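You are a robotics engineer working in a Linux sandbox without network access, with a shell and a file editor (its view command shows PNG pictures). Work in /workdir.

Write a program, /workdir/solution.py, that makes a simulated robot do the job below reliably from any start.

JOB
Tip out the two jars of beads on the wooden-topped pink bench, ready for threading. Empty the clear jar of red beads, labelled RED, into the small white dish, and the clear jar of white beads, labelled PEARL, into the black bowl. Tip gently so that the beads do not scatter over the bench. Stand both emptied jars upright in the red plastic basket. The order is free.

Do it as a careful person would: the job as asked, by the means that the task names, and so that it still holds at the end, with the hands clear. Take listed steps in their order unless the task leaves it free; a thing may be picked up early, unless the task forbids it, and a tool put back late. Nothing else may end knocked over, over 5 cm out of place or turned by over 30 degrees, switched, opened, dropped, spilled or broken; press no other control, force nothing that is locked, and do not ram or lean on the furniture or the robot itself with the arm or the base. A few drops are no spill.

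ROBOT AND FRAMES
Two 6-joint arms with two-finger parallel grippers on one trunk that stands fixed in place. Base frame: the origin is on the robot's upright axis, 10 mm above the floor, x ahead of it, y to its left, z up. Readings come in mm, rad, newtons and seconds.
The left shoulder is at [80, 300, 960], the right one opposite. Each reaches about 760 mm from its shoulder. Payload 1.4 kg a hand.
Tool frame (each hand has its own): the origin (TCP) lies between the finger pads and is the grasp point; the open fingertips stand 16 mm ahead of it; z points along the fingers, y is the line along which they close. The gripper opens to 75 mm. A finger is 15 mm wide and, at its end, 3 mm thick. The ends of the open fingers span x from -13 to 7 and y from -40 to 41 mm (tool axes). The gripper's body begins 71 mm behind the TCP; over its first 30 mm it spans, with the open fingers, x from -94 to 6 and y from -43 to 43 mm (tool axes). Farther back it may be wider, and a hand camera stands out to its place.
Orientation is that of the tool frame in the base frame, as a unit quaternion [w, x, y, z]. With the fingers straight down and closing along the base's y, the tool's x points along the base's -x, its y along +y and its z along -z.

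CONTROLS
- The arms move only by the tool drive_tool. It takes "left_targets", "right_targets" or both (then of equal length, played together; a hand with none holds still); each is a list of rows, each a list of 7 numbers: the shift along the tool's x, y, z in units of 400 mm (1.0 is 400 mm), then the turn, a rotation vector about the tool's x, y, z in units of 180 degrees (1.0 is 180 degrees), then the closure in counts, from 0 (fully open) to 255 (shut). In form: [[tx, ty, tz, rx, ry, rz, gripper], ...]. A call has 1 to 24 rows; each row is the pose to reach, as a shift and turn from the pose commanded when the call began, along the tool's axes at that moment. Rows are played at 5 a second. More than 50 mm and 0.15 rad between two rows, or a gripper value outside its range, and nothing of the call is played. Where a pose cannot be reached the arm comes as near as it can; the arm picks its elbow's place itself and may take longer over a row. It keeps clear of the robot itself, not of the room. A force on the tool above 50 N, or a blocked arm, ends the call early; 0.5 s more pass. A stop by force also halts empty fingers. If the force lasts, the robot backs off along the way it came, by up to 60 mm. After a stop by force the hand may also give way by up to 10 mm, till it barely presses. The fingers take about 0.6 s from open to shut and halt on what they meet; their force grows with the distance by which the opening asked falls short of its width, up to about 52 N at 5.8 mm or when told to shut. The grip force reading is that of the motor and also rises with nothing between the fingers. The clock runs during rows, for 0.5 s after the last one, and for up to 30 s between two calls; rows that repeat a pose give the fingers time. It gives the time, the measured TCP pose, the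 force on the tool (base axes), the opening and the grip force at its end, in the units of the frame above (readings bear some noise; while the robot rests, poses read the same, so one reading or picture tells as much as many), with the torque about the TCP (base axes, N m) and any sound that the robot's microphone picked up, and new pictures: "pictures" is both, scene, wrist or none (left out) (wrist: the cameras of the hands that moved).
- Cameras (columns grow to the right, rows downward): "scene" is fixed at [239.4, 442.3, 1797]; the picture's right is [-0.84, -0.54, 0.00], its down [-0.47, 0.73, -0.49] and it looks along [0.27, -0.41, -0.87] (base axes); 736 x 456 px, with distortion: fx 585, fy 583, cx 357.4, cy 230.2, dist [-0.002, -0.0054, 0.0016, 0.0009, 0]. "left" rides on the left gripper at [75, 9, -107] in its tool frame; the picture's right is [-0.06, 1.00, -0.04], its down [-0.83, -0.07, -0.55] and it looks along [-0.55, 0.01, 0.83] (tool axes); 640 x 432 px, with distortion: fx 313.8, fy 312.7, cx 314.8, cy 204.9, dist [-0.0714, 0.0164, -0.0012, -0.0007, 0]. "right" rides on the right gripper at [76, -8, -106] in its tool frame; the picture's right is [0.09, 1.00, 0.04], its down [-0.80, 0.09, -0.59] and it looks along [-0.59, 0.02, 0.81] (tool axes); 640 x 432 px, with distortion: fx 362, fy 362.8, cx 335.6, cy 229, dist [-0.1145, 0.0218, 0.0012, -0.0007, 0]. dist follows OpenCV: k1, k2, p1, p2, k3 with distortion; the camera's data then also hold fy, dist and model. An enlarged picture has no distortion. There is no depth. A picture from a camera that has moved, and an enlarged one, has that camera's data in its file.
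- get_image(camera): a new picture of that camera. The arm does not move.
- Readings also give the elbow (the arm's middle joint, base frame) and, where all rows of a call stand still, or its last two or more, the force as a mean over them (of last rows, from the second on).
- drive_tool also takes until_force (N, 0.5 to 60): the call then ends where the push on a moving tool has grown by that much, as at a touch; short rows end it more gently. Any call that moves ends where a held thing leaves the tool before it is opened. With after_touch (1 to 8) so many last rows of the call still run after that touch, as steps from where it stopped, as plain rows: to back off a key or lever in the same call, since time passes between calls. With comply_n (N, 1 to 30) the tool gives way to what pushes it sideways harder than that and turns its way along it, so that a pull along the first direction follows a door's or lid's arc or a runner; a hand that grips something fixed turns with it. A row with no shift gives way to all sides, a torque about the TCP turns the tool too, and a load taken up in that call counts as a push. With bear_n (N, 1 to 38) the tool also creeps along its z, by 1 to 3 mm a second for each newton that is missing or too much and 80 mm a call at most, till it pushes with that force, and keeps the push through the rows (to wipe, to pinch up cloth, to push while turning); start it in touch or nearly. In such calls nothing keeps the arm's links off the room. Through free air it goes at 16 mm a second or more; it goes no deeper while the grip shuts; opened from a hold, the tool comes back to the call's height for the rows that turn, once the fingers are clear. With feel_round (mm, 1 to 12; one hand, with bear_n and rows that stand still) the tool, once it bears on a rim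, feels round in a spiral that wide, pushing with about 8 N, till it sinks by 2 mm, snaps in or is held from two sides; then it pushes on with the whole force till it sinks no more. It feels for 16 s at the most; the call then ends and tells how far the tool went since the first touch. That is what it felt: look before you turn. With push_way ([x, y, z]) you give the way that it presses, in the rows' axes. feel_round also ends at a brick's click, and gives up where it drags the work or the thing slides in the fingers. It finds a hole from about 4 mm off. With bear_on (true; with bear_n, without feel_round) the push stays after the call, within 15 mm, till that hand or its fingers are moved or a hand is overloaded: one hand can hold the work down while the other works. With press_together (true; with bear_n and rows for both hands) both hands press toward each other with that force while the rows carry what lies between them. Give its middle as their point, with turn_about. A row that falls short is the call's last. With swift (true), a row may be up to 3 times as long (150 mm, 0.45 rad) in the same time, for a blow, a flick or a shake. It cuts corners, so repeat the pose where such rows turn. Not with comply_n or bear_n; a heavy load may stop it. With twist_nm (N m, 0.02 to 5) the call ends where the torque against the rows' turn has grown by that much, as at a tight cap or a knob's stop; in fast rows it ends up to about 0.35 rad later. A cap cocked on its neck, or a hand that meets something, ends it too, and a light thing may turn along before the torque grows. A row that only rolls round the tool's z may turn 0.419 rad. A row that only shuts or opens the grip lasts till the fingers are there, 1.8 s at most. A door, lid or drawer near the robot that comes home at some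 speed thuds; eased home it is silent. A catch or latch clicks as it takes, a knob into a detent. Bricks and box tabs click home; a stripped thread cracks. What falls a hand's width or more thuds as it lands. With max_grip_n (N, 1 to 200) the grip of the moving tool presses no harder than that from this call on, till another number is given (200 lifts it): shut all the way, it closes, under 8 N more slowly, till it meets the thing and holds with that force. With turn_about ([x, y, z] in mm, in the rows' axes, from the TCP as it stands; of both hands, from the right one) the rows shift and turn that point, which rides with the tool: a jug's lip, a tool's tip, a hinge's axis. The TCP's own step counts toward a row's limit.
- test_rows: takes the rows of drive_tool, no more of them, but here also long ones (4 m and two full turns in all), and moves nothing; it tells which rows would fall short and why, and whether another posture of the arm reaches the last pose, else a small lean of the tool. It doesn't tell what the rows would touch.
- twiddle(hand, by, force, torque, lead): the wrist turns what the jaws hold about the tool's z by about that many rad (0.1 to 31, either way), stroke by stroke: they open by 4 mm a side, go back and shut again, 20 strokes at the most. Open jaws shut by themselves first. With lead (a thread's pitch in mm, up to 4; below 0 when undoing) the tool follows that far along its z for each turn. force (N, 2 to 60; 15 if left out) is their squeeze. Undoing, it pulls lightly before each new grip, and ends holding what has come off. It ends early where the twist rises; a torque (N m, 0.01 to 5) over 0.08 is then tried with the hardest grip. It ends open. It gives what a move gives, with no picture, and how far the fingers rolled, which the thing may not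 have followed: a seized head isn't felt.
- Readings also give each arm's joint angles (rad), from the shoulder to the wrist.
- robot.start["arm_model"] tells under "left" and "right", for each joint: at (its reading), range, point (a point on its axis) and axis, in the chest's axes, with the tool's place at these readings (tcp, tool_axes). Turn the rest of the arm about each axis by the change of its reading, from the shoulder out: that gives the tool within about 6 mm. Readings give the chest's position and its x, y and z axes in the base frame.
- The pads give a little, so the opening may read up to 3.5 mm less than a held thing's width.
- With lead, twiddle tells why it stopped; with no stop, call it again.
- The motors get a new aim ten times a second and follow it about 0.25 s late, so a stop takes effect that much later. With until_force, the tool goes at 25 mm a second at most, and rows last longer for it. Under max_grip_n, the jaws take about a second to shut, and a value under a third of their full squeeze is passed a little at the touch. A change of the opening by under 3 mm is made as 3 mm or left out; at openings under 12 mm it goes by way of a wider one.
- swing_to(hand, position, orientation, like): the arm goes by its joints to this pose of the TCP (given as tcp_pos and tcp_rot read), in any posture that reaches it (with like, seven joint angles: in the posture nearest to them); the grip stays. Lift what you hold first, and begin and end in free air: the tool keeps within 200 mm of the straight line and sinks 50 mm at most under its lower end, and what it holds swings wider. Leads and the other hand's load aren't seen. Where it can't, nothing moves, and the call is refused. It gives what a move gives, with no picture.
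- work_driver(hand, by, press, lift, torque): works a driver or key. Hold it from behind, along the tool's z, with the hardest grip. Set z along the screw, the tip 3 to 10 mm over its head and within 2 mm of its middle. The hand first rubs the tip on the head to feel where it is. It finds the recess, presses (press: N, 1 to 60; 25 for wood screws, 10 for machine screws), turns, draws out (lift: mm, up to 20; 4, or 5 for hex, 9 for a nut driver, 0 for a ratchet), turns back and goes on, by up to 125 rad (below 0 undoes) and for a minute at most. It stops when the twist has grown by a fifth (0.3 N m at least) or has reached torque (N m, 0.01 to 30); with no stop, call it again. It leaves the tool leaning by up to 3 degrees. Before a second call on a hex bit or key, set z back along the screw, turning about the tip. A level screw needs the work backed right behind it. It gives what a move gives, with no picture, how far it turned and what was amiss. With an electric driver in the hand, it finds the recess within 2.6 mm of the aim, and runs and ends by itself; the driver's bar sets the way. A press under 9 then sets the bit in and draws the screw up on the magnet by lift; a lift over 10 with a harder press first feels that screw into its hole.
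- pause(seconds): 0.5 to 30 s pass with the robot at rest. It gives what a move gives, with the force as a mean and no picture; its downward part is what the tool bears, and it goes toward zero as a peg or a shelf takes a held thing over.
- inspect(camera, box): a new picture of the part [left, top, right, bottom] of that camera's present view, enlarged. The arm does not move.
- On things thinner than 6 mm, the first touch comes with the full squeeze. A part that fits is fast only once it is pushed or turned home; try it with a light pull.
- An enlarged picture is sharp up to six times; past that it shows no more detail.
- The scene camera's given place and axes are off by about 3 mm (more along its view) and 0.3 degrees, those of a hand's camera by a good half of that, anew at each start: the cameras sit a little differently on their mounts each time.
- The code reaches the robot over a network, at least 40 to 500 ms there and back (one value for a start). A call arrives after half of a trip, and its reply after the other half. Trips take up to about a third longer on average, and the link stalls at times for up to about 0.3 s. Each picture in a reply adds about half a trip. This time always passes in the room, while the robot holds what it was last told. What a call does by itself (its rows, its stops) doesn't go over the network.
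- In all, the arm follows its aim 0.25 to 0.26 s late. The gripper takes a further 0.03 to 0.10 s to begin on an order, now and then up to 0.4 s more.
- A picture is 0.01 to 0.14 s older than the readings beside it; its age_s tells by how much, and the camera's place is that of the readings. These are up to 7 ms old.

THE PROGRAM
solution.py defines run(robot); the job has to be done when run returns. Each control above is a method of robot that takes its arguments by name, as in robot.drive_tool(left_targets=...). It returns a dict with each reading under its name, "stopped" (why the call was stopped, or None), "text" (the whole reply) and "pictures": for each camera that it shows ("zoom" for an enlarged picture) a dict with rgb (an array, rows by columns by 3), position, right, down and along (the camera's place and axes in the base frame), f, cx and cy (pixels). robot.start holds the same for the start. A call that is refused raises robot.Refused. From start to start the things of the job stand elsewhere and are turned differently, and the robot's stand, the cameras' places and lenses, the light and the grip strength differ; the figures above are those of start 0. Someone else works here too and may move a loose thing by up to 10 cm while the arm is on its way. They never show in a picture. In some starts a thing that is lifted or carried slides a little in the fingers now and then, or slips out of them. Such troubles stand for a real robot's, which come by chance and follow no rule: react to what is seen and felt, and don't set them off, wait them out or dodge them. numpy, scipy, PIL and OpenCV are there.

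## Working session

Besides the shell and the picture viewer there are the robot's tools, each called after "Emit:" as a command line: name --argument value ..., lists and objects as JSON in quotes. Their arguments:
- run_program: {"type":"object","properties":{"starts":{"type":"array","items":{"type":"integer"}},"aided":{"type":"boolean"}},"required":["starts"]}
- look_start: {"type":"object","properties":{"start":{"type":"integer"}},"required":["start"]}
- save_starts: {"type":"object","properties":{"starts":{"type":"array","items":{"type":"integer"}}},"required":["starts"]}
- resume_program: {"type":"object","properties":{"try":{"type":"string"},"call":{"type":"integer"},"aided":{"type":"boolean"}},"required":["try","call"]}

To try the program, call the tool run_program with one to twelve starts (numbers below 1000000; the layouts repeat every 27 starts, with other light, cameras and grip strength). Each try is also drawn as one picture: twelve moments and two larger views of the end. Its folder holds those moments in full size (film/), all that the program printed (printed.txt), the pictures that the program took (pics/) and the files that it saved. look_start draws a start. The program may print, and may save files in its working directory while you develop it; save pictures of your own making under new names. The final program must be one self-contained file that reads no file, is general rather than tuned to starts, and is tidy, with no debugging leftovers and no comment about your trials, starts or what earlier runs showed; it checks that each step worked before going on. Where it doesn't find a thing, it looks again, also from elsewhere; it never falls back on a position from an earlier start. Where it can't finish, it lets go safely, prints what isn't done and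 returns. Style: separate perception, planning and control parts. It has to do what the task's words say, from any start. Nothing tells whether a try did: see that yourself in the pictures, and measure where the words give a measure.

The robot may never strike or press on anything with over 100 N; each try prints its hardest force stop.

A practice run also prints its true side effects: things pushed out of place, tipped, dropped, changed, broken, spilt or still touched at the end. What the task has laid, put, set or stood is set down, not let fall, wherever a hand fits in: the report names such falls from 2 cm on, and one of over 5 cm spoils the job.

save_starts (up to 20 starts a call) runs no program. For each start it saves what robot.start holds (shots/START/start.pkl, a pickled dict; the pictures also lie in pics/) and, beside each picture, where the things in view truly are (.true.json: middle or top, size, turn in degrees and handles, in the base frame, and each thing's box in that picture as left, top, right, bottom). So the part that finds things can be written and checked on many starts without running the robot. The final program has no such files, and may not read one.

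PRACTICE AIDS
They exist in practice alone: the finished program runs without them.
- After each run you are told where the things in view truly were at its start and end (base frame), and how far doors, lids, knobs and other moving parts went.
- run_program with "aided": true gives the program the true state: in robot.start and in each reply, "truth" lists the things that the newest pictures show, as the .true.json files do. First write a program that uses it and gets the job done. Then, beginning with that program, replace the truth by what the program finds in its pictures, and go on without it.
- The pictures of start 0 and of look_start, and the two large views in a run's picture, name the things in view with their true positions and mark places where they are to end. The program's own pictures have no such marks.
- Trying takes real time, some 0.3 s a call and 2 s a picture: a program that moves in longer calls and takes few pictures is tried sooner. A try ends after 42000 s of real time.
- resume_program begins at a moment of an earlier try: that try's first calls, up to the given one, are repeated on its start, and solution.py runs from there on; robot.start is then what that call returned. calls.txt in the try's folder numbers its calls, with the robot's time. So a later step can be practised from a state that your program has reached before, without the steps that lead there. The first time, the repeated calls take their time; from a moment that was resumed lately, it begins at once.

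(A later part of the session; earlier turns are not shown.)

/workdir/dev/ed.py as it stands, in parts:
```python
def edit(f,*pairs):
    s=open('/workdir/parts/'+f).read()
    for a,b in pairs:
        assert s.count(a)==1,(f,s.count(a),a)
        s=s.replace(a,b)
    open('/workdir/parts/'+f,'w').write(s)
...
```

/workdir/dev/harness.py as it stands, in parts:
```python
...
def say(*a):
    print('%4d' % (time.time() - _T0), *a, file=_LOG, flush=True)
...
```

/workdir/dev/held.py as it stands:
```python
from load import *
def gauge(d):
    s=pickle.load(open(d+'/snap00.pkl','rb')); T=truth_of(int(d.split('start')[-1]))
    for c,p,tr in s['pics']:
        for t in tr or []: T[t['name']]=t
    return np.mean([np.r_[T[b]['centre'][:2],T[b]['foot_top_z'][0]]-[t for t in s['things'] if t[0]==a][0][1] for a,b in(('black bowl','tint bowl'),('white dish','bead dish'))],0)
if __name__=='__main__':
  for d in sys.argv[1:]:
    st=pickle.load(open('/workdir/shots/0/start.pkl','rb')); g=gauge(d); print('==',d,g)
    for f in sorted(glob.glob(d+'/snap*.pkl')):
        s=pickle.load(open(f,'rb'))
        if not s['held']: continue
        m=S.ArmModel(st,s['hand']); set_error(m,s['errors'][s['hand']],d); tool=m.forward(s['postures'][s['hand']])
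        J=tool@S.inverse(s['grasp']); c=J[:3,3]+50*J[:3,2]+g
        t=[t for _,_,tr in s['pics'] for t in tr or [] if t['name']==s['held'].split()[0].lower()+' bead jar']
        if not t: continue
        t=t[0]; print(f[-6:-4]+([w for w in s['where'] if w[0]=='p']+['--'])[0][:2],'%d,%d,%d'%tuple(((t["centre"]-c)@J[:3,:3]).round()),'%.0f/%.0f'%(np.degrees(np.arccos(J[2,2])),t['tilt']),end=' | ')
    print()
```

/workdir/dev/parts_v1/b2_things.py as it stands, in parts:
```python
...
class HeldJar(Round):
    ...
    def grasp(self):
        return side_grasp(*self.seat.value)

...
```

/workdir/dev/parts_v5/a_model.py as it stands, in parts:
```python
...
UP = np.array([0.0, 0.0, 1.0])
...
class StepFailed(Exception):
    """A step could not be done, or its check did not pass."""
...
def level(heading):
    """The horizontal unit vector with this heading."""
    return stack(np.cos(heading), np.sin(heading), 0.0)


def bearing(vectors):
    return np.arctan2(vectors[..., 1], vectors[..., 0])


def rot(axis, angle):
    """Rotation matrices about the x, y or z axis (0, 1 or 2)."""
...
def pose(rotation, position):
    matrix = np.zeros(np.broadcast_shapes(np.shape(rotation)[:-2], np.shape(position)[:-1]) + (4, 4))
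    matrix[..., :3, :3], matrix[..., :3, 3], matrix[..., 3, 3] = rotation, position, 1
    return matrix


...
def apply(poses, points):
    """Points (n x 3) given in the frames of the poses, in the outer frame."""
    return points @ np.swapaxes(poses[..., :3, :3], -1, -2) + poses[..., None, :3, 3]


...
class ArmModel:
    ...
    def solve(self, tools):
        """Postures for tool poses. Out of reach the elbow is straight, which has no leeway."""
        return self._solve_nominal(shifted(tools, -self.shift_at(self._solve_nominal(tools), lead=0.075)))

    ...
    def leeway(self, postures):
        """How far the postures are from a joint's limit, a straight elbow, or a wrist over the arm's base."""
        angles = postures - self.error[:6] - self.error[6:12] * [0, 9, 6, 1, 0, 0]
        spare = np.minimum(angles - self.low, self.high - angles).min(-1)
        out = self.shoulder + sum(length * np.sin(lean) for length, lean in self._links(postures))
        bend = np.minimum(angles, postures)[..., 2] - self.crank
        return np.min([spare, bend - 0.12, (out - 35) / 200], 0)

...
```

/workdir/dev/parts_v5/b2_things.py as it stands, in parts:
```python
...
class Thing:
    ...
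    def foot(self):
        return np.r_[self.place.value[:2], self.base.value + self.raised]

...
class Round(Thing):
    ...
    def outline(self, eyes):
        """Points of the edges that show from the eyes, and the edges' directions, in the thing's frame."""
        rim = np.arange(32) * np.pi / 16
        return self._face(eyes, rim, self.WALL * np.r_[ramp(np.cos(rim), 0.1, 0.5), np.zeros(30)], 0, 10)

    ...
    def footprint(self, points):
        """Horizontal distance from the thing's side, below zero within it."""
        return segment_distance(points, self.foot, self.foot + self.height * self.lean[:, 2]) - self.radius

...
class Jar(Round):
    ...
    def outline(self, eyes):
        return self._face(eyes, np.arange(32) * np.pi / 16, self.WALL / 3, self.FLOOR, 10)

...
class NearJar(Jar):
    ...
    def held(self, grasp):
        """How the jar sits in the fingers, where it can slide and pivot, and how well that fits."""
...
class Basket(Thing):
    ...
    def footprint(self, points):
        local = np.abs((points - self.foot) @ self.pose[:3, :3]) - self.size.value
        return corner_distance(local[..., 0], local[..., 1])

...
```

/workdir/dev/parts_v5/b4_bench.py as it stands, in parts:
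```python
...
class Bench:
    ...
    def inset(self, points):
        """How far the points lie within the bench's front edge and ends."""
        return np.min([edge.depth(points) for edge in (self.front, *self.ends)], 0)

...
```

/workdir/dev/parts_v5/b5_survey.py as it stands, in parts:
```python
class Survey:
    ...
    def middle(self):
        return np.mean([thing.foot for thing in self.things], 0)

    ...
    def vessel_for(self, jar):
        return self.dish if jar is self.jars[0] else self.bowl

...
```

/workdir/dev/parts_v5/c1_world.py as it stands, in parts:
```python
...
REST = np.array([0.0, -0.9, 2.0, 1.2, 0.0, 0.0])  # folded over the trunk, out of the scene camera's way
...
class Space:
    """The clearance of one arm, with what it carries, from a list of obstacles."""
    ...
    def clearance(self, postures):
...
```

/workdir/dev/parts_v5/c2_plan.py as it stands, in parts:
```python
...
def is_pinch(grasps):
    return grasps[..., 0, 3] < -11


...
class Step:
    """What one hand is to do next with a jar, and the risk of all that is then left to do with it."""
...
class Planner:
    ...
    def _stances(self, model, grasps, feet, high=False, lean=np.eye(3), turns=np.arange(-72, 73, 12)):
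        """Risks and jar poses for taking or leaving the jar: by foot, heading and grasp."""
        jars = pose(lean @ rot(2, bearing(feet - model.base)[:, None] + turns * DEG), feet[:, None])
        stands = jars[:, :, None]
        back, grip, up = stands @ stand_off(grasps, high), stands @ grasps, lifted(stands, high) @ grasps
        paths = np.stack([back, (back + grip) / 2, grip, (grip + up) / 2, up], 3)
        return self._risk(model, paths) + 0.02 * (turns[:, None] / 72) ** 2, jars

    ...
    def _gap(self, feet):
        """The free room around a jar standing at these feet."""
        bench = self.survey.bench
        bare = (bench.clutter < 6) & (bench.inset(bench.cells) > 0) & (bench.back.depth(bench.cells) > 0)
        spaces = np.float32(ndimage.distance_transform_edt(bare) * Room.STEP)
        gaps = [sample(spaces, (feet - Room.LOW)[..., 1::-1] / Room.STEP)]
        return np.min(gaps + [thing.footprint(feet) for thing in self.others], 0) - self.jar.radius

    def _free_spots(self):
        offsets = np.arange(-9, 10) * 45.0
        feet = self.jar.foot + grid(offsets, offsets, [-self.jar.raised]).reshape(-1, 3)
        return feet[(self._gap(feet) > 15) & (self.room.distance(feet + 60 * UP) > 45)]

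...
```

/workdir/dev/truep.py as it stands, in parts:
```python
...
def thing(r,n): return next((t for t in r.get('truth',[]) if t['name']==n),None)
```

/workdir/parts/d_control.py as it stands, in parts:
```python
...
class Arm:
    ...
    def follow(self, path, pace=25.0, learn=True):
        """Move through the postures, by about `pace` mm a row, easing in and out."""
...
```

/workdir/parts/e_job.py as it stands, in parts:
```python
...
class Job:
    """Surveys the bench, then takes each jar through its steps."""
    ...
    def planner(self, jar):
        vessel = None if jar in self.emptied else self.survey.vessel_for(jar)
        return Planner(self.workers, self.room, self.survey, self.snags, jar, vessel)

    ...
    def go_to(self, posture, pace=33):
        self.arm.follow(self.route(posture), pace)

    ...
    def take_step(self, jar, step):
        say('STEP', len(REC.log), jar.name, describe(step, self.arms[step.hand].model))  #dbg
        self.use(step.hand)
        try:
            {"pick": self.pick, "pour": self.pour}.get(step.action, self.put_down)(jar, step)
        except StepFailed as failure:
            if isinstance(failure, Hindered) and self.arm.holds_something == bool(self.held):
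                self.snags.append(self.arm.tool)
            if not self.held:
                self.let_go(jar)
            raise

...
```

```bash
cd /workdir && cat parts/c1_world.py parts/c2_plan.py
```

```text
# ------------------------------------------------------------------ planning

REST = np.array([0.0, -0.9, 2.0, 1.2, 0.0, 0.0])  # folded over the trunk, out of the scene camera's way
NOTHING = np.zeros((0, 4))


def corner_distance(first, second):
    """Signed distance from the region in which both signed distances are negative."""
    return np.hypot(np.maximum(first, 0), np.maximum(second, 0)) + np.minimum(np.maximum(first, second), 0)


def segment_distance(points, start, end):
    """Horizontal distance from the line segment between two points."""
    offset, line = (points - start)[..., :2], (end - start)[..., :2]
    share = np.clip((offset * line).sum(-1) / np.maximum(norm(line), 1e-6) ** 2, 0, 1)
    return norm(offset - share[..., None] * line)


def deck_distance(points):
    """Horizontal distance from the deck on which the arms stand."""
    return corner_distance(np.abs(points[..., 0] - 68) - 137, np.abs(points[..., 1]) - 445)


class Room:
    """Distances from what the job leaves alone: columns of given heights on a level ground, and the robot's trunk."""

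    STEP, RANGE = 6.0, 20  # the size of a cell, and the most cells over which distances are told
    LOW, HIGH = np.array([-300.0, -1150, 820]), np.array([1000.0, 1150, 1500])
    CELLS = grid(np.arange(LOW[0], HIGH[0], STEP), np.arange(LOW[1], HIGH[1], STEP))

    def __init__(self, tops, ceilings):
        heights = np.arange(self.LOW[2], self.HIGH[2], self.STEP)
        self.ground = tops.min()
        tops = np.where(deck_distance(self.CELLS) < 0, 922, np.where(tops > self.ground, tops, -np.inf))
        mast = norm(self.CELLS - [-25, 0])
        tops = np.where(mast < 35, np.inf, tops)
        ceilings = np.where(mast < 150, 1380, ceilings)
        free = np.array([(tops < height) & (height < ceilings) for height in heights])
        self.field = np.moveaxis(np.where(free, self._depths(free), -self._depths(~free)), 0, 2)

    def _depths(self, region):
        """How far each cell of a stack of layers lies within the region."""
        layers = np.array([cv2.distanceTransform(np.uint8(layer), cv2.DIST_L2, 0) for layer in region])
        layers = np.minimum(layers, self.RANGE) ** 2
        squares = layers.copy()
        for gap in range(1, self.RANGE):
            np.minimum(squares[gap:], layers[:-gap] + gap ** 2, out=squares[gap:])
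            np.minimum(squares[:-gap], layers[gap:] + gap ** 2, out=squares[:-gap])
        return (np.sqrt(squares) - 0.5) * self.STEP

    @classmethod
    def unseen(cls, models):
        """Before the survey, only the air above the trunk and high up near the shoulders counts as free."""
        near = np.min([norm(cls.CELLS - model.base[:2]) for model in models], 0) < 520
        return cls(np.where(deck_distance(cls.CELLS) < 80, 922, np.where(near, 1055, np.inf)), np.inf)

    @classmethod
    def surveyed(cls, models, bench, things):
        """The bench as mapped. Away from the work, where thin things could go unseen, it counts as built up."""
        cells = bench.cells
        corners = [thing.foot for thing in things] + [model.base for model in models]
        between = np.min([segment_distance(cells, *pair) for pair in combinations(corners, 2)], 0) < 110
        beside = np.min([thing.footprint(cells) for thing in things], 0) < 250
        on_bench, from_wall = bench.inset(cells) > 0, bench.back.depth(cells)
        mapped = between | (beside & ~(on_bench & (from_wall < 260))) | (deck_distance(cells) < 80)
        tops = bench.height + np.where(mapped, bench.clutter, bench.TALLEST)
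        return cls(np.where(from_wall < 5, np.inf, tops), np.where(from_wall < 175, bench.height + 270, np.inf))

    def distance(self, points):
        index = np.clip(((points - self.LOW) / self.STEP + 0.5).astype(np.int32), 0, np.array(self.field.shape) - 1)
        return np.minimum(self.field[index[..., 0], index[..., 1], index[..., 2]], points[..., 2] - self.ground)


class Space:
    """The clearance of one arm, with what it carries, from a list of obstacles."""

    def __init__(self, model, obstacles, carried=NOTHING):
        self.model, self.obstacles, self.carried = model, obstacles, carried

    def _resting_arm_distance(self, points):
        sideways = np.abs(points[..., 1] + self.model.base[1]) - 70
        return corner_distance(corner_distance(points[..., 0] - 260, sideways), points[..., 2] - 1350)

    def distance(self, points):
        distance = self._resting_arm_distance(points)
        for obstacle in self.obstacles:
            distance = np.minimum(distance, obstacle.distance(points))
        return distance

    def clearance(self, postures):
        flat = np.reshape(postures, (-1, 6))
        result = np.empty(len(flat))
        riding = len(self.model.hand_spheres) + len(self.carried)
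        for first in range(0, len(flat), 500):
            part = flat[first:first + 500]
            centres, radii = self.model.spheres(part, self.carried)
            gaps = self.distance(centres) - radii
            own = self.model.upper_arm_distance(part, centres[:, :riding]) - radii[:riding]
            result[first:first + 500] = np.minimum(gaps.min(1), own.min(1))
        return result.reshape(np.shape(postures)[:-1])


class Router:
    """Finds a path between two postures by growing a random tree from each."""

    REACH = np.array([500.0, 450, 400, 240, 170, 130])  # about how far a joint's turn moves the hand
    MARGIN = 40.0

    def __init__(self, space, start, goal, random, upright=None):
        """`upright` is a direction in the tool frame that has to keep pointing up."""
        self.space, self.model, self.random, self.upright = space, space.model, random, upright
        self.ends = np.array([start, goal])
        self.end_clearance = space.clearance(self.ends)
        self.least_leeway = min(0.04, self.model.leeway(self.ends).min() - 1e-6)
        self.most_tilt = max(30 * DEG, self._tilt(self.ends).max() + 2 * DEG)
        self.margin = self.MARGIN

    def _tilt(self, postures):
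        if self.upright is None:
            return np.zeros(len(postures))
        return np.arccos(np.clip(self.model.nominal(postures)[:, 2, :3] @ self.upright, -1, 1))

    def _valid(self, postures):
        away = norm((postures[:, None] - self.ends) * self.REACH)
        needed = np.minimum(self.margin, (self.end_clearance - 4 + 0.15 * away).min(1))
        return ((self.space.clearance(postures) >= needed) & (self._tilt(postures) <= self.most_tilt)
                & (self.model.leeway(postures) >= self.least_leeway))

    def _advance(self, start, aim):
        """The last valid posture on the way to the aim, and whether it is the aim."""
        line = np.linspace(start, aim, int(norm((aim - start) * self.REACH) / 10) + 2)
        valid = self._valid(line)
        return (aim, True) if valid.all() else (line[max(int(0.8 * valid.argmin()) - 1, 0)], False)

    def _waypoints(self, count):
        """Random valid postures: the ends' tool poses, raised, turned and moved about."""
        tools = self.model.forward(self.ends)
        end = self.random.integers(0, 2, count)
        spread = self.random.uniform(0, 1, (count, 1))
        share = self.random.uniform(0, 1, (count, 1)) * spread
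        places = (1 - share) * tools[end, :3, 3] + share * tools[1 - end, :3, 3]
        places += spread * self.random.normal([0, 0, 100], [130, 130, 100], (count, 3))
        turns = rot(2, spread[:, 0] * self.random.normal(0, 1, count))
        postures = self.model.solve(pose(turns @ tools[end, :3, :3], places))
        postures = np.clip(postures + spread * self.random.normal(0, 0.12, (count, 6)),
                           self.model.low + 0.12, self.model.high - 0.12)
        return postures[self._valid(postures)]

    def _connect(self):
        if self._advance(*self.ends)[1]:
            return list(self.ends)
        trees = [[[end]] for end in self.ends]  # each node is the whole branch that leads to it

        def grow(tree, aim):
            branch = tree[norm((np.array([node[-1] for node in tree]) - aim) * self.REACH).argmin()]
            reached, arrived = self._advance(branch[-1], aim)
            tree.append(branch + [reached])
            return arrived

        for turn, aim in enumerate(self._waypoints(3000)[:500]):
            grow(trees[turn % 2], aim)
            if grow(trees[1 - turn % 2], trees[turn % 2][-1][-1]):
                return trees[0][-1] + trees[1][-1][::-1][1:]
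        return None

    def _shorten(self, path):
        path = [posture for a, b in zip(path, path[1:]) for posture in np.linspace(a, b, 5)[:-1]] + [path[-1]]
        for _ in range(40):
            first, last = np.sort(self.random.integers(0, len(path), 2))
            if last > first + 1 and self._advance(path[first], path[last])[1]:
                path = path[:first + 1] + path[last:]

    def path(self, margin=MARGIN):
        """A path that keeps this margin from all obstacles, or failing that a part of it."""
        for self.margin in margin * np.array([1, 0.7, 0.45, 0.25]):
            path = self._connect()
            if path is not None:
                say('route', self.margin, self.end_clearance.round(), len(path))  #dbg
                return self._shorten(path)
        raise StepFailed(f"the {self.model.hand} arm has no free path")


def plan_lookouts(space, camera, middle, count, random):
    """Unlike postures from which the hand's camera sees the bench around `middle`."""
    model = space.model
    postures = random.uniform([-1, -0.9, 1.0, -0.5, -1.1, -1.8], [1, 0.8, 2.5, 1.4, 1.1, 1.8], (40000, 6))
    postures[:, 0] += bearing(middle - model.base)
    cameras = model.forward(postures) @ model.mount
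    facing = (unit(middle - cameras[:, :3, 3]) * cameras[:, :3, 2]).sum(1) > 0.8
    postures, cameras = postures[facing], cameras[facing]
    spots = middle + np.r_[circle(90, 0, 6), circle(170, 60, 10), circle(250, 0, 14)]
    seen = sample(camera.clear, camera.project_local(apply(inverse(cameras), spots))).mean(1)
    rays = cameras[:, :3, 3] - middle
    worth = seen + 0.6 * unit(rays)[:, 2] - norm(rays) / 2500
    worth[(space.clearance(postures) < 30) | (model.leeway(postures) < 0.1)] = -np.inf
    traits = np.c_[cameras[:, :3, 3] / 150, postures[:, 3:] * [1, 1.5, 0.7]]
    novelty = np.full(len(postures), 2.5)
    chosen = []
    for _ in range(count):
        chosen.append((worth + 0.25 * novelty).argmax())
        novelty = np.minimum(novelty, norm(traits - traits[chosen[-1]]))
    return sorted(postures[chosen], key=lambda posture: posture[5])


def plan_standby(space, grasp, eye, spot, random):
    """A posture that holds a jar upright over the trunk, well out of the line from the eye to the spot."""
    model = space.model
    headings, reaches, heights = random.uniform([-1.6, 260, 100], [1.6, 420, 300], (200, 3)).T
    places = model.base + reaches[:, None] * level(headings) + heights[:, None] * UP
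    postures = model.solve(pose(rot(2, headings) @ grasp[:3, :3], places))
    aside = norm(np.cross(model.spheres(postures, NOTHING)[0] - eye, unit(spot - eye))).min(1)
    cramped = (space.clearance(postures) < 30) | (model.leeway(postures) < 0.08)
    return postures[np.argmax(np.minimum(aside, 220) - 20 * np.abs(headings) - 1e3 * cramped)]


def reach_for(model, stand, grasp):
    """The tool's pose for a grasp on a jar in this pose, as deep as the arm reaches."""
    tools = stand @ shifted(grasp, stack(-np.arange(12), 0, 0))
    return tools[np.argmax(np.minimum(model.leeway(model.solve(tools)), 0.02))]


def pour_poses(jar, vessel, heading, spin, tilts):
    """Poses of a jar that tips toward the heading, its lip just above the vessel and short of its middle."""
    axes = rot(2, heading) @ rot(1, tilts)
    height = vessel.height + 12 + jar.height * np.maximum(np.cos(tilts), 0)
    lip = vessel.foot - 0.33 * vessel.radius * level(heading) + height[..., None] * UP
    return pose(axes @ rot(2, spin), lip - axes @ [jar.radius, 0, jar.height])


def is_pinch(grasps):
    return grasps[..., 0, 3] < -11


def stand_off(grasps, high):
    """Where the open hand waits before it comes to the grasps, in the jar's frame; higher up to clear a rim."""
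    back = [-45, 0, 45] if high else np.where(is_pinch(grasps)[..., None], [-38, 0, 22], [-55, 0, 15])
    return shifted(grasps, back - grasps[..., :3, 3] * [1, 0, 0])


def lifted(stands, high):
    """The poses to which jars are lifted from these; higher up to clear a rim."""
    return shifted(stands, (80 if high else 25) * UP - 7 * stands[..., :3, 0])


@dataclass
class Step:
    """What one hand is to do next with a jar, and the risk of all that is then left to do with it."""
    action: str         # pick, pour, set down or stow
    hand: str
    risk: float
    grasp: np.ndarray
    target: np.ndarray  # the jar's pose; for a pour, its heading and spin


class Planner:
    """Weighs the ways to get one jar emptied and into the basket, with regrasps on the bench if need be."""

    # Pitch, height and shortfall: firm grasps, and fingertip pinches that draw a far jar nearer.
    GRASPS = side_grasp(*np.array([*product(np.r_[15:41:5] * DEG, (68, 78, 88), [0]),
                                   *product(np.r_[6:22:3] * DEG, [92], (12, 18, 22, 25, 28))]).T)
    TILTS = np.arange(45, 126, 10) * DEG
    REGRASP_RISK, MOST_RISK = 0.3, 30.0

    def __init__(self, models, room, survey, snags, jar, vessel):
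        """`snags` are tool poses at which a hand was hindered; `vessel` is None for a jar that is empty already."""
        self.models, self.room, self.survey, self.snags = models, room, survey, snags
        self.jar, self.vessel = jar, vessel
        self.others = [thing for thing in survey.things if thing is not jar]

    def _risk(self, model, tools):
        """The risk of paths of tool poses, from their least clearance and least leeway, and from the snags."""
        postures = model.solve(tools)
        leeway = model.leeway(postures).min(-1)
        usable = leeway > 0.03
        doubt = norm(model.shift - model.shift_at(postures[usable])) / 3
        clearance = (Space(model, [self.room, *self.others]).clearance(postures[usable]) - doubt).min(-1)
        risk = np.full(leeway.shape, np.inf)
        risk[usable] = np.exp((4 - clearance) / 7) + 0.2 * np.exp(-leeway[usable] / 0.07)
        for snag in self.snags:
            risk += 0.5 * ramp(norm((tools - snag) @ [0, 0, -120, 1]).min(-1), 30, 10)
        return risk

    def _stances(self, model, grasps, feet, high=False, lean=np.eye(3), turns=np.arange(-72, 73, 12)):
        """Risks and jar poses for taking or leaving the jar: by foot, heading and grasp."""
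        jars = pose(lean @ rot(2, bearing(feet - model.base)[:, None] + turns * DEG), feet[:, None])
        stands = jars[:, :, None]
        back, grip, up = stands @ stand_off(grasps, high), stands @ grasps, lifted(stands, high) @ grasps
        paths = np.stack([back, (back + grip) / 2, grip, (grip + up) / 2, up], 3)
        return self._risk(model, paths) + 0.02 * (turns[:, None] / 72) ** 2, jars

    def _pours(self, model, grasps):
        """Risks of the pours, by pour and grasp, and their headings and spins."""
        pours = grid(np.arange(0, 360, 12), np.arange(-36, 37, 18)).reshape(-1, 2) * DEG
        jars = pour_poses(self.jar, self.vessel, pours[:, :1], pours[:, 1:], self.TILTS)
        spheres = self.jar.spheres(np.eye(4))
        beside = Space(model, [self.room] + [thing for thing in self.others if thing is not self.vessel])
        clearance = (beside.distance(apply(jars, spheres[:, :3])) - spheres[:, 3]).min((1, 2))
        risk = self._risk(model, jars[:, None] @ grasps[:, None])
        risk += (np.exp(-clearance / 7) + 0.03 * pours[:, 1] ** 2)[:, None]
        near_rim = np.interp(self.jar.height - grasps[:, 2, 3], [0, 7, 30], [1, 0.06, 0])
        return risk + np.where(is_pinch(grasps), np.inf, near_rim), pours

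    def _stows(self, model, grasps):
        """Like _stances, for spots in the basket that lie over the bench and leave room for the other jar."""
        basket = self.survey.basket
        room = basket.size.value[:2] - self.jar.radius - 20
        spots = grid(np.linspace(-1, 1, 3) * room[0], np.linspace(-1, 1, 9) * room[1], [basket.FLOOR])
        feet = apply(basket.pose, spots.reshape(-1, 3))
        risk, jars = self._stances(model, grasps, feet, high=True)
        risk[self.survey.bench.inset(feet) < 20] = np.inf
        other, = (jar for jar in self.survey.jars if jar is not self.jar)
        if basket.footprint(other.foot) < 0:
            crowding = np.exp((self.jar.radius + 4 - other.footprint(feet)) / 7)
        else:
            in_way = segment_distance(feet[:, None, None], jars[..., :3, 3], (jars @ [-170, 0, 0, 1])[..., :3]) < 110
            crowding = np.where(in_way, 1, risk.min(2)).min((1, 2))
        return risk + crowding[:, None, None] + 0.3 * is_pinch(grasps), jars

    def _gap(self, feet):
        """The free room around a jar standing at these feet."""
        bench = self.survey.bench
        bare = (bench.clutter < 6) & (bench.inset(bench.cells) > 0) & (bench.back.depth(bench.cells) > 0)
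        spaces = np.float32(ndimage.distance_transform_edt(bare) * Room.STEP)
        gaps = [sample(spaces, (feet - Room.LOW)[..., 1::-1] / Room.STEP)]
        return np.min(gaps + [thing.footprint(feet) for thing in self.others], 0) - self.jar.radius

    def _free_spots(self):
        offsets = np.arange(-9, 10) * 45.0
        feet = self.jar.foot + grid(offsets, offsets, [-self.jar.raised]).reshape(-1, 3)
        return feet[(self._gap(feet) > 15) & (self.room.distance(feet + 60 * UP) > 45)]

    def _by_arm(self, table, *arguments):
        return map(np.array, zip(*(table(model, *arguments) for model in self.models)))

    def _best(self, feet, hand, held):
        """The best next step, if the jar may stand at these feet between grasps; the first is its own."""
        grasps = self.GRASPS if hand is None else np.r_[self.GRASPS, [held]]
        pinch = is_pinch(grasps)
        picks, seats = self._by_arm(self._stances, grasps, feet[:1], self.survey.hemmed_in(self.jar), self.jar.lean,
                                    np.arange(-180, 180, 3))
        stances, stands = self._by_arm(self._stances, grasps, feet)
        stows, spots = self._by_arm(self._stows, grasps)
        drawn = (norm(feet - feet[0]) < 150) & (self._gap(np.linspace(feet[0], feet, 6)[1:]).min(0) > 8)
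        taking = np.where(pinch, np.inf, stances.min(2))  # by arm, foot and grasp
        taking[:, :1] = picks.min(2) + (grasps[:, 0, 3] / 25) ** 12
        leaving = stances.min(2) + self.REGRASP_RISK + (pinch & ~drawn[:, None])
        leaving += np.where(self._gap(feet) > 0, norm(feet - feet[0]) / 10000, np.inf)[:, None]

        def with_regrasps(direct):
            holding = direct
            for _ in range(3):
                detours = leaving + (taking + holding[:, None]).min((0, 2))[:, None]
                holding = np.minimum(direct, detours.min(1))
            return holding, detours

        direct = stows.min((1, 2))
        if self.vessel:
            pours, ways = self._by_arm(self._pours, grasps)
            direct = pours.min(1) + with_regrasps(direct)[0]
        holding, detours = with_regrasps(direct)
        if hand is None:
            total = taking[:, 0] + holding
            arm, grasp = np.unravel_index(total.argmin(), total.shape)
            self.why = taking[arm, 0, grasp]  #dbg
            return Step("pick", self.models[arm].hand, total.min(), grasps[grasp],
                        seats[arm, 0, picks[arm, 0, :, grasp].argmin()])
        arm = [model.hand for model in self.models].index(hand)
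        if holding[arm, -1] < direct[arm, -1]:
            foot = detours[arm, :, -1].argmin()
            action, target = "set down", stands[arm, foot, stances[arm, foot, :, -1].argmin()]
        elif self.vessel:
            action, target = "pour", ways[arm, pours[arm, :, -1].argmin()]
        else:
            action, target = "stow", spots[arm].reshape(-1, 4, 4)[stows[arm, ..., -1].argmin()]
        return Step(action, hand, holding[arm, -1], held, target)

    def next_step(self, hand=None, held=None):
        """The best next step for a jar that stands on the bench, or that a hand holds with this grasp."""
        step = self._best(self.jar.foot[None], hand, held)
        if step.risk > self.REGRASP_RISK:
            step = self._best(np.r_[[self.jar.foot], self._free_spots()], hand, held)
        return step

    def way_out(self, model, held):
        """The safest way to stand a held jar on the bench."""
        risks, jars = self._stances(model, held[None], self._free_spots())
        return Step("set down", model.hand, risks.min(), held, jars.reshape(-1, 4, 4)[risks.argmin()])
```

```bash
cd /workdir/dev && cat moves.py; cat drop.py; ls ../runs/017_start270 | head -20; python3 moves.py ../runs/01[1-6]_start* 2>&1 | cut -c1-220 | head -70
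```

```text
import pickle,sys,numpy as np
np.set_printoptions(suppress=True,precision=1,linewidth=200)
for d in sys.argv[1:]:
    try: log=pickle.load(open(d+'/log.pkl','rb'))
    except Exception: continue
    print('==',d); last={}
    for i,(n,k,r) in enumerate(log):
        if not r.get('pictures'): continue
        held=min(r.get('left_opening',75),r.get('right_opening',75))
        for t in r.get('truth') or []:
            p=t.get('centre')
            if p is None or not any(w in t['name'] for w in('jar','bowl','dish','basket','spoon','bottle','tin','box','tube','winder','bangle set')): continue
            p=np.array(p); nm=t['name']
            if nm in last and 3.5<np.linalg.norm(p-last[nm][1])<300:
                closed=any(min(x[2].get('left_opening',75),x[2].get('right_opening',75))<73 for x in log[last[nm][0]:i+1])
                near=min(np.linalg.norm(np.array(x[2][h+'_tcp_pos'])-q) for x in log[max(0,last[nm][0]-3):i+1] for h in('left','right') if h+'_tcp_pos' in x[2] for q in(p,last[nm][1]))
                if not('jar' in nm and closed and near<75): print('  ',nm,'calls',last[nm][0],i,p-last[nm][1],'near',round(near))
            last[nm]=(i,p)
_pour = Job.pour
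def _dropping_pour(self, jar, step):
    _pour(self, jar, step)
    if len(self.emptied) > 1: return
    arm = self.arm; rnd = np.random.default_rng(int(self.survey.bowl.foot[0] * 1000))
    p = self.planner(jar); feet = p._free_spots(); best = None
    for k in range(3000):
        f = feet[rnd.integers(len(feet))]; az = rnd.uniform(0, 6.28)
        if p._gap(np.array([f + 50 * level(az), f + 100 * level(az)])).min() < 15: continue
        R = from_rotvec(55 * DEG * level(az + np.pi / 2)) @ rot(2, bearing(f - arm.model.base) + rnd.uniform(-1, 1))
        q = arm.model.solve(pose(R, f + 50 * UP) @ self.grasp)
        if arm.model.leeway(q) > .1 and self.space.clearance(q) > 8: best = q; break
    if best is None: say('NO DROP'); return
    self.go_to(best); say('DROP', f, az / DEG, (az - bearing(f - arm.model.base)) / DEG)
    arm.release()
Job.pour = _dropping_pour
calls.txt
dbg.txt
film
film.png
log.pkl
pics
printed.txt
snap00.pkl
snap01.pkl
snap02.pkl
snap03.pkl
snap04.pkl
snap05.pkl
snap06.pkl
snap07.pkl
snap08.pkl
snap09.pkl
snap10.pkl
snap11.pkl
snap12.pkl
== ../runs/011_start110
== ../runs/011_start114
== ../runs/011_start115
   red bead jar calls 97 100 [  5. -14.  -7.] near 34
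   red bead jar calls 177 180 [-3. -5. -5.] near 31
== ../runs/011_start117
== ../runs/011_start120
== ../runs/011_start129
== ../runs/012_start140
== ../runs/012_start150
== ../runs/012_start154
== ../runs/012_start157
== ../runs/012_start159
== ../runs/012_start161
== ../runs/013_start140
== ../runs/013_start150
== ../runs/013_start154
== ../runs/013_start157
== ../runs/013_start159
   red bead jar calls 97 101 [0. 8. 0.] near 79
   red bead jar calls 101 105 [ 5. 18.  0.] near 78
   perfume box calls 128 130 [12. -6.  3.] near 116
   perfume box calls 130 135 [-10. -16. -44.] near 124
== ../runs/013_start161
== ../runs/014_start176
== ../runs/014_start178
== ../runs/014_start179
== ../runs/014_start180
== ../runs/014_start182
   tint bowl calls 75 79 [ 2. -3.  0.] near 85
== ../runs/014_start186
   perfume box calls 99 101 [5. 0. 2.] near 134
   perfume box calls 103 105 [3. 2. 1.] near 139
   red bead jar calls 109 113 [-5. -3.  4.] near 89
   perfume box calls 109 113 [-16.   0.  -1.] near 116
   red bead jar calls 113 116 [ 6.  6. -4.] near 89
   perfume box calls 113 116 [ 6.  0. -1.] near 125
   perfume box calls 132 134 [2. 3. 0.] near 132
   red bead jar calls 139 143 [-2.  9.  0.] near 88
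   perfume box calls 198 200 [ 7. -3.  4.] near 114
   perfume box calls 200 202 [10. -5.  4.] near 116
   perfume box calls 206 222 [ 11.  12. -48.] near 86
   red bead jar calls 242 245 [3. 4. 0.] near 88
== ../runs/015_start190
== ../runs/015_start203
== ../runs/015_start209
   pearl bead jar calls 79 82 [ 7. 37. -9.] near 59
== ../runs/015_start212
   pearl bead jar calls 62 65 [ 1.  0. -6.] near 49
   red bead jar calls 158 160 [4. 4. 0.] near 68
== ../runs/015_start213
   perfume box calls 96 98 [8. 7. 3.] near 137
   perfume box calls 98 100 [-30.  10. -44.] near 143
== ../runs/015_start214
   bead dish calls 188 191 [ 4. -9.  0.] near 91
== ../runs/016_start218
== ../runs/016_start226
== ../runs/016_start227
   red bead jar calls 171 174 [ 3. -2. -2.] near 19
== ../runs/016_start237
== ../runs/016_start240
   red bead jar calls 211 214 [-7.  7. -2.] near 50
== ../runs/016_start267
   red bead jar calls 124 127 [  0.   1. -11.] near 59
```

```bash
cd /workdir && grep -n -e STEP -e basket -e lower -e stands -e route runs/017_start275/dbg.txt | cut -c1-260 | tail -32; cd dev; python3 snaps.py 2 1.0 275:9 275:10 275:11 275:9:s 275:21 275:22 275:23 275:21:s
```

```text
4:  23 route 40.0 [72. 35.] 2
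5:  28 route 40.0 [35. 41.] 5
6:  33 route 40.0 [41. 72.] 2
7:  37 route 40.0 [72. 60.] 2
8:  41 route 40.0 [60. 67.] 2
9:  47 route 40.0 [67. 35.] 5
10:  53 route 40.0 [35. 52.] 7
11:  59 route 40.0 [52. 32.] 5
12:  64 route 40.0 [32. 72.] 2
15:  72 red basket 0.84 [  20.35 -602.27  842.22    1.61]
19:  75 [('black bowl', array([ 330.52, -702.49,  842.98]), array([48.96,  6.36, 55.23])), ('white dish', array([ 446.09, -514.07,  842.98]), array([45.51,  6.26, 39.38])), ('red basket', array([  22.51, -602.12,  842.98]), array([ 85.9 , 129.2 ,  60.58])), ('
20:  83 STEP 26 RED jar pick r 0.30 p20 h88 s0 r600 y-6 @263,-864
21:  83 route 40.0 [72. 20.] 4
34: 140 STEP 42 RED jar pour r 0.26 p20 h88 s-0 [240.  18.][]
35: 141 route 40.0 [25. 35.] 6
49: 253 STEP 59 RED jar stow r 0.09 p21 h88 s-0 r352 y60 @-49,-635
50: 253 route 40.0 [32. 25.] 12
53: 280   left? red basket 0.67 0.7 [-1.   -2.72]
56: 297   left? red basket 0.82 0.8 [ 1.45 -4.02]
57: 315   lower [13.5  9.   7.4  7.4]
60: 328   stands [ 3.96 -3.95  6.82] 0.23 aim [-2.88  9.34 -6.82]
61: 332 STEP 77 PEARL jar pick r 0.41 p20 h88 s0 r698 y6 @365,-927
62: 333 route 40.0 [35. 19.] 12
75: 394 STEP 94 PEARL jar pour r 0.33 p20 h88 s0 [216.  18.][]
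76: 394 route 40.0 [13. 32.] 11
90: 528 STEP 111 PEARL jar stow r 0.11 p23 h87 s2 r331 y-48 @96,-629
91: 529 route 40.0 [28. 25.] 4
94: 556   left? red basket 0.63 0.65 [ -0.16 -10.25]
97: 574   left? red basket 0.71 0.74 [ -0.56 -10.77]
98: 594   lower [12.7  7.9  4.5  3.6  3.5]
101: 611   stands [ 0.51 -1.42  4.17] 0.39 aim [ 0.34  7.45 -4.17]
102: 611 route 40.0 [21. 30.] 6
```

View /workdir/dev/v.png

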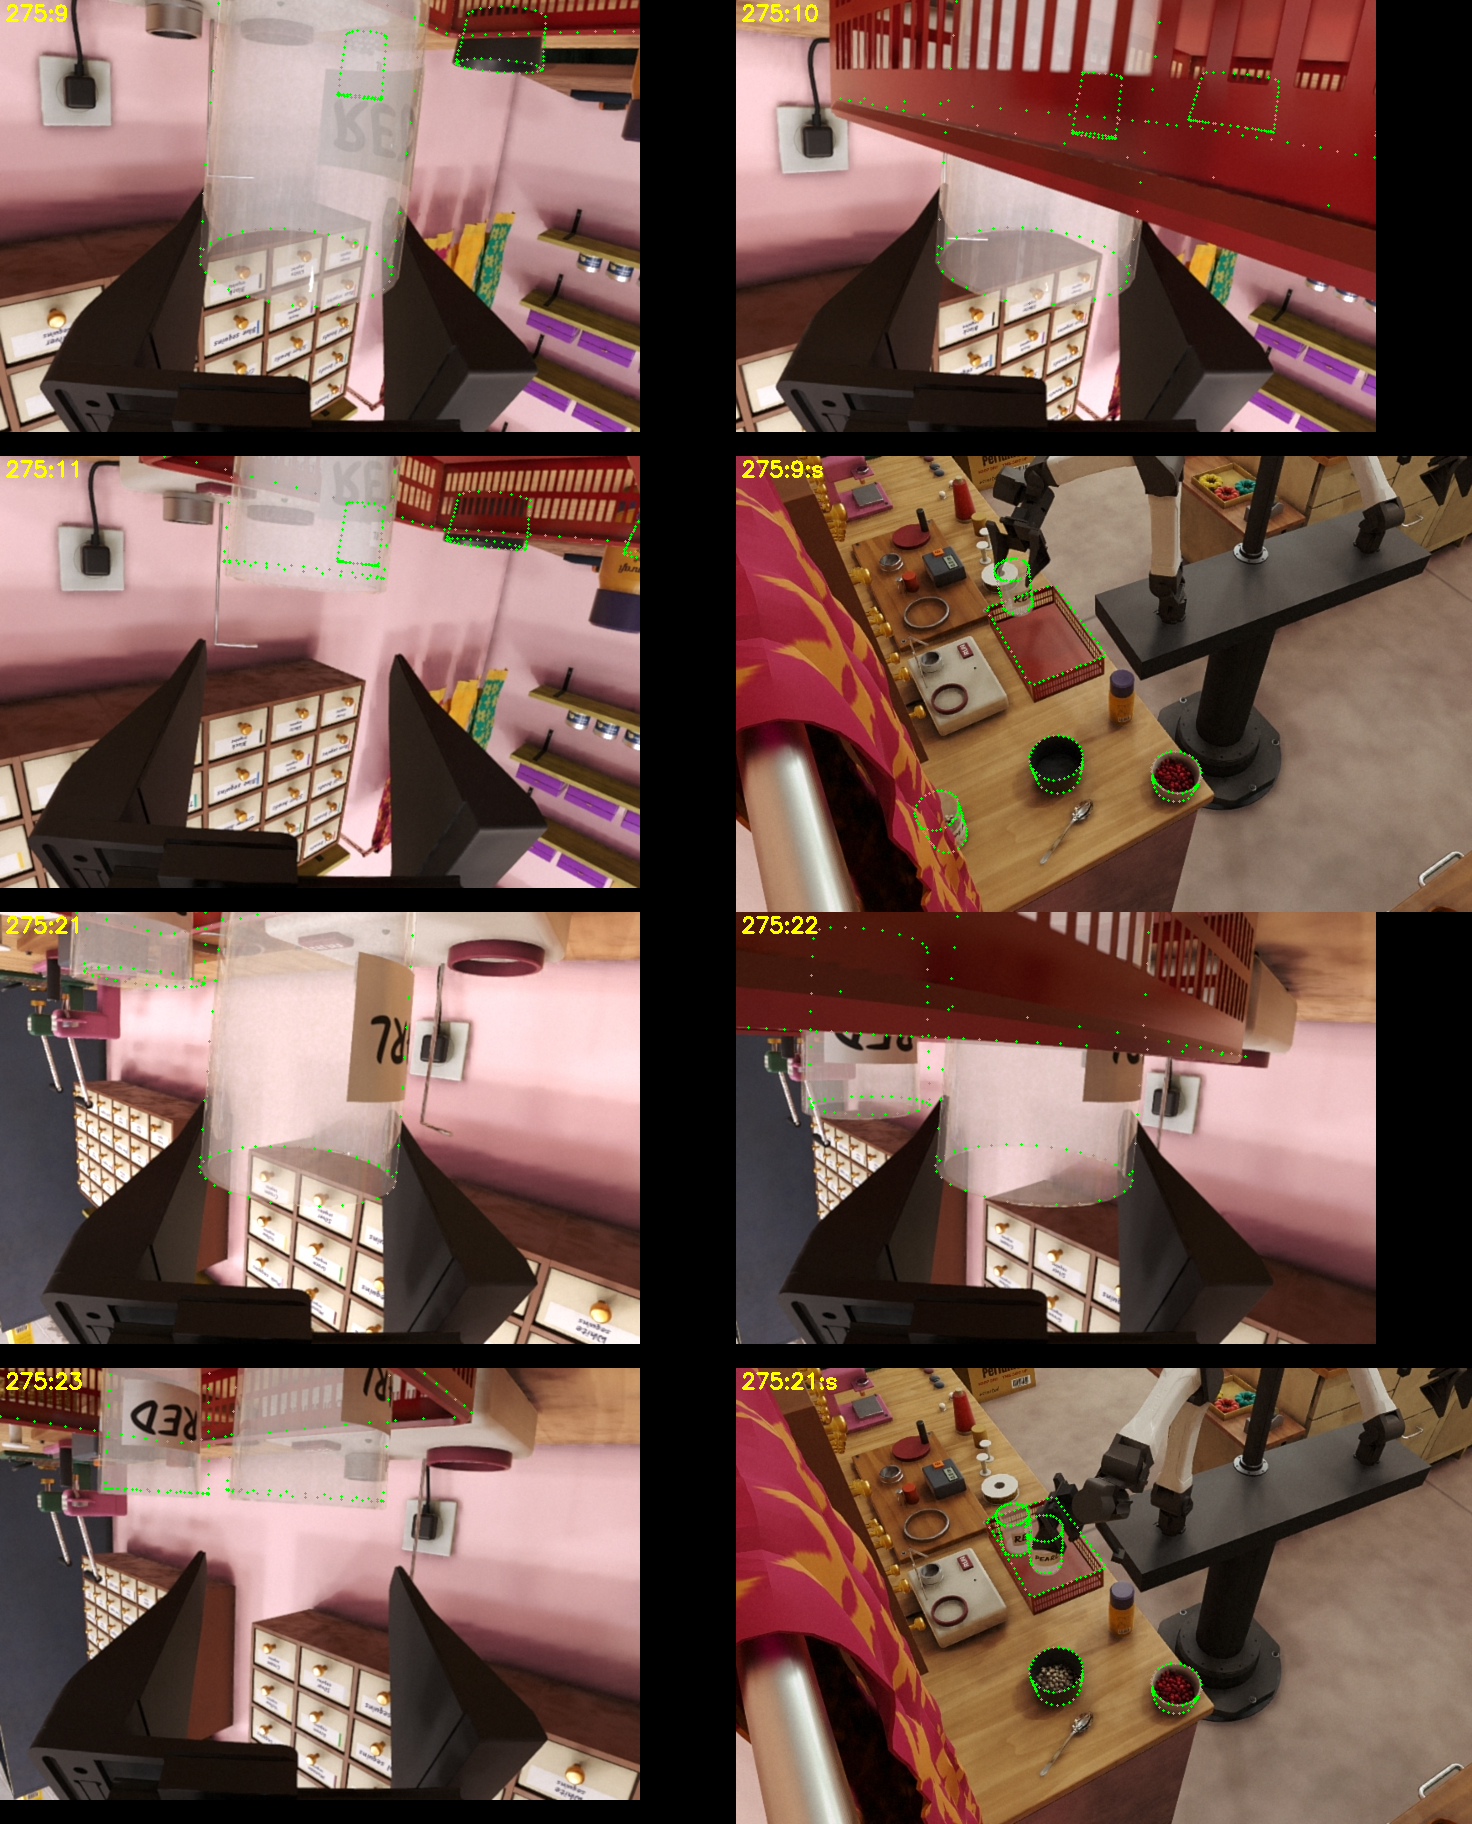

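```bash
cd /workdir/dev && cp -r ../parts parts_v6 && cat ed.py && cat > e60.py <<'E'
from ed import *
edit('c2_plan.py',
('''        risks, jars = self._stances(model, held[None], self._free_spots())
''','''        risks, jars = self._stances(model, held[None], self._free_spots())
        if not np.isfinite(risks).any():
            raise StepFailed(f"there is no free spot for the {self.jar.name}")
'''))
edit('e_job.py',
('''    except StepFailed as failure:
        print(f"Giving up: {failure}.")
''','''    except Exception as failure:  # whatever it is, the hands have to end empty and clear
        say(traceback.format_exc())  #dbg
        print(f"Giving up: {failure}.")
'''))
import glob
for f in sorted(glob.glob('../parts/*.py')):
    s=open(f).read().strip('\n')+'\n'
    open(f,'w').write(s if 'a_model' in f else '\n\n'+s)
E
PYTHONPATH=. python3 e60.py
cat > shove.py <<'E'
_done = set()
def _rnd(job): return np.random.default_rng(int(abs(job.survey.bench.middle[0]) * 1000) + len(_done))
def _shove(job, jar, thing):
    """Push a thing with the held jar, unknown to the job."""
    arm = job.arm; rnd = _rnd(job); q0 = arm.posture; p = job.planner(jar); p.others.remove(thing)
    rest = [t for t in job.standing if t is not thing]
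    for k in range(4000):
        az = rnd.uniform(0, 6.28); d = level(az); dist = rnd.uniform(25, 90) if k < 2000 else rnd.uniform(20, 40)
        ray = thing.foot - np.arange(0, 300, 2)[:, None] * d
        a = ray[np.argmax(thing.footprint(ray) > jar.radius + 10)]; b = a + d * (dist + 12)
        if p._gap(np.linspace(a, b, 5)).min() < 5: continue
        rim = apply(thing.pose, thing.outline(np.array([1e3, 0, 0]))[0]) + d * dist; rim[:, 2] = thing.foot[2]
        on = job.survey.bench.inset(rim) > 15
        if job.survey.bench.inset(thing.foot + d * dist) < 45 or (p._gap(rim[on]) + jar.radius).min() < 8: continue
        R = rot(2, bearing(a - arm.model.base) + rnd.uniform(-1, 1))
        pts = np.r_[np.linspace(a + 90 * UP, a + 14 * UP, 5), np.linspace(a, b, 6)[1:] + 14 * UP, np.linspace(b - 15 * d + 14 * UP, b - 15 * d + 90 * UP, 4)]
        q = arm.model.solve(pose(R, pts) @ job.grasp)
        if arm.model.leeway(q).min() < .08 or Space(arm.model, [job.room] + rest).clearance(q).min() < 12: continue
        if Space(arm.model, [thing]).clearance(q[:5]).min() < 20: continue
        job.go_to(q[0]); arm.follow(q, 8); say('SHOVE', thing.name, d * dist)
        keep = thing.place.value.copy(); thing.place.value[:2] += (d * dist)[:2]
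        try: job.go_to(q0)
        finally: thing.place.value[:] = keep
        return
    say('NO SHOVE', thing.name)
def _move_jar(job, jar, step):
    arm = job.arm; rnd = _rnd(job); keep = jar.place.value.copy(); watched = job.watch.watched.copy()
    _pick(job, jar, step); p = job.planner(jar)
    feet = jar.foot + rnd.uniform(30, 100, (150, 1)) * level(rnd.uniform(0, 6.28, 150)); feet = feet[p._gap(feet) > 12]
    risks, jars = p._stances(arm.model, job.grasp[None], feet)
    i = np.argmin(np.maximum(risks.min((1, 2)), .4)); target = jars[i, risks[i].argmin()]
    _put(job, jar, Step('set down', arm.hand, 0, job.grasp, target)); job.go_to(REST)
    say('SHOVE', jar.name, jar.place.value - keep)
    jar.place.value[:] = jar.place.mean[:] = keep; job.watch.watched = watched
_pick, _pour, _put = Job.pick, Job.pour, Job.put_down
def _hook(name, plain, when, act):
    def f(self, jar, step):
        if name not in _done and when(self, step):
            _done.add(name); act(self, jar, step)
        plain(self, jar, step)
    return f
Job.pick = _hook('jar', _pick, lambda j, s: not is_pinch(s.grasp), _move_jar)
Job.pour = _hook('vessel', _pour, lambda j, s: j.emptied or _rnd(j).random() < .5, lambda j, jar, s: _shove(j, jar, j.survey.vessel_for(jar)))
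Job.put_down = _hook('basket', _put, lambda j, s: s.action == 'stow' and (len(j.emptied) > 1 or _rnd(j).random() < .5), lambda j, jar, s: _shove(j, jar, j.survey.basket))
E
cd .. && ./build.sh dev/shove.py
```

```text
def edit(f,*pairs):
    s=open('/workdir/parts/'+f).read()
    for a,b in pairs:
        assert s.count(a)==1,(f,s.count(a),a)
        s=s.replace(a,b)
    open('/workdir/parts/'+f,'w').write(s)
def between(f,a,b,new):
    s=open('/workdir/parts/'+f).read(); i=s.index(a); j=s.index(b,i) if b else len(s)
    open('/workdir/parts/'+f,'w').write(s[:i]+new+s[j:])
2112 solution.py
```

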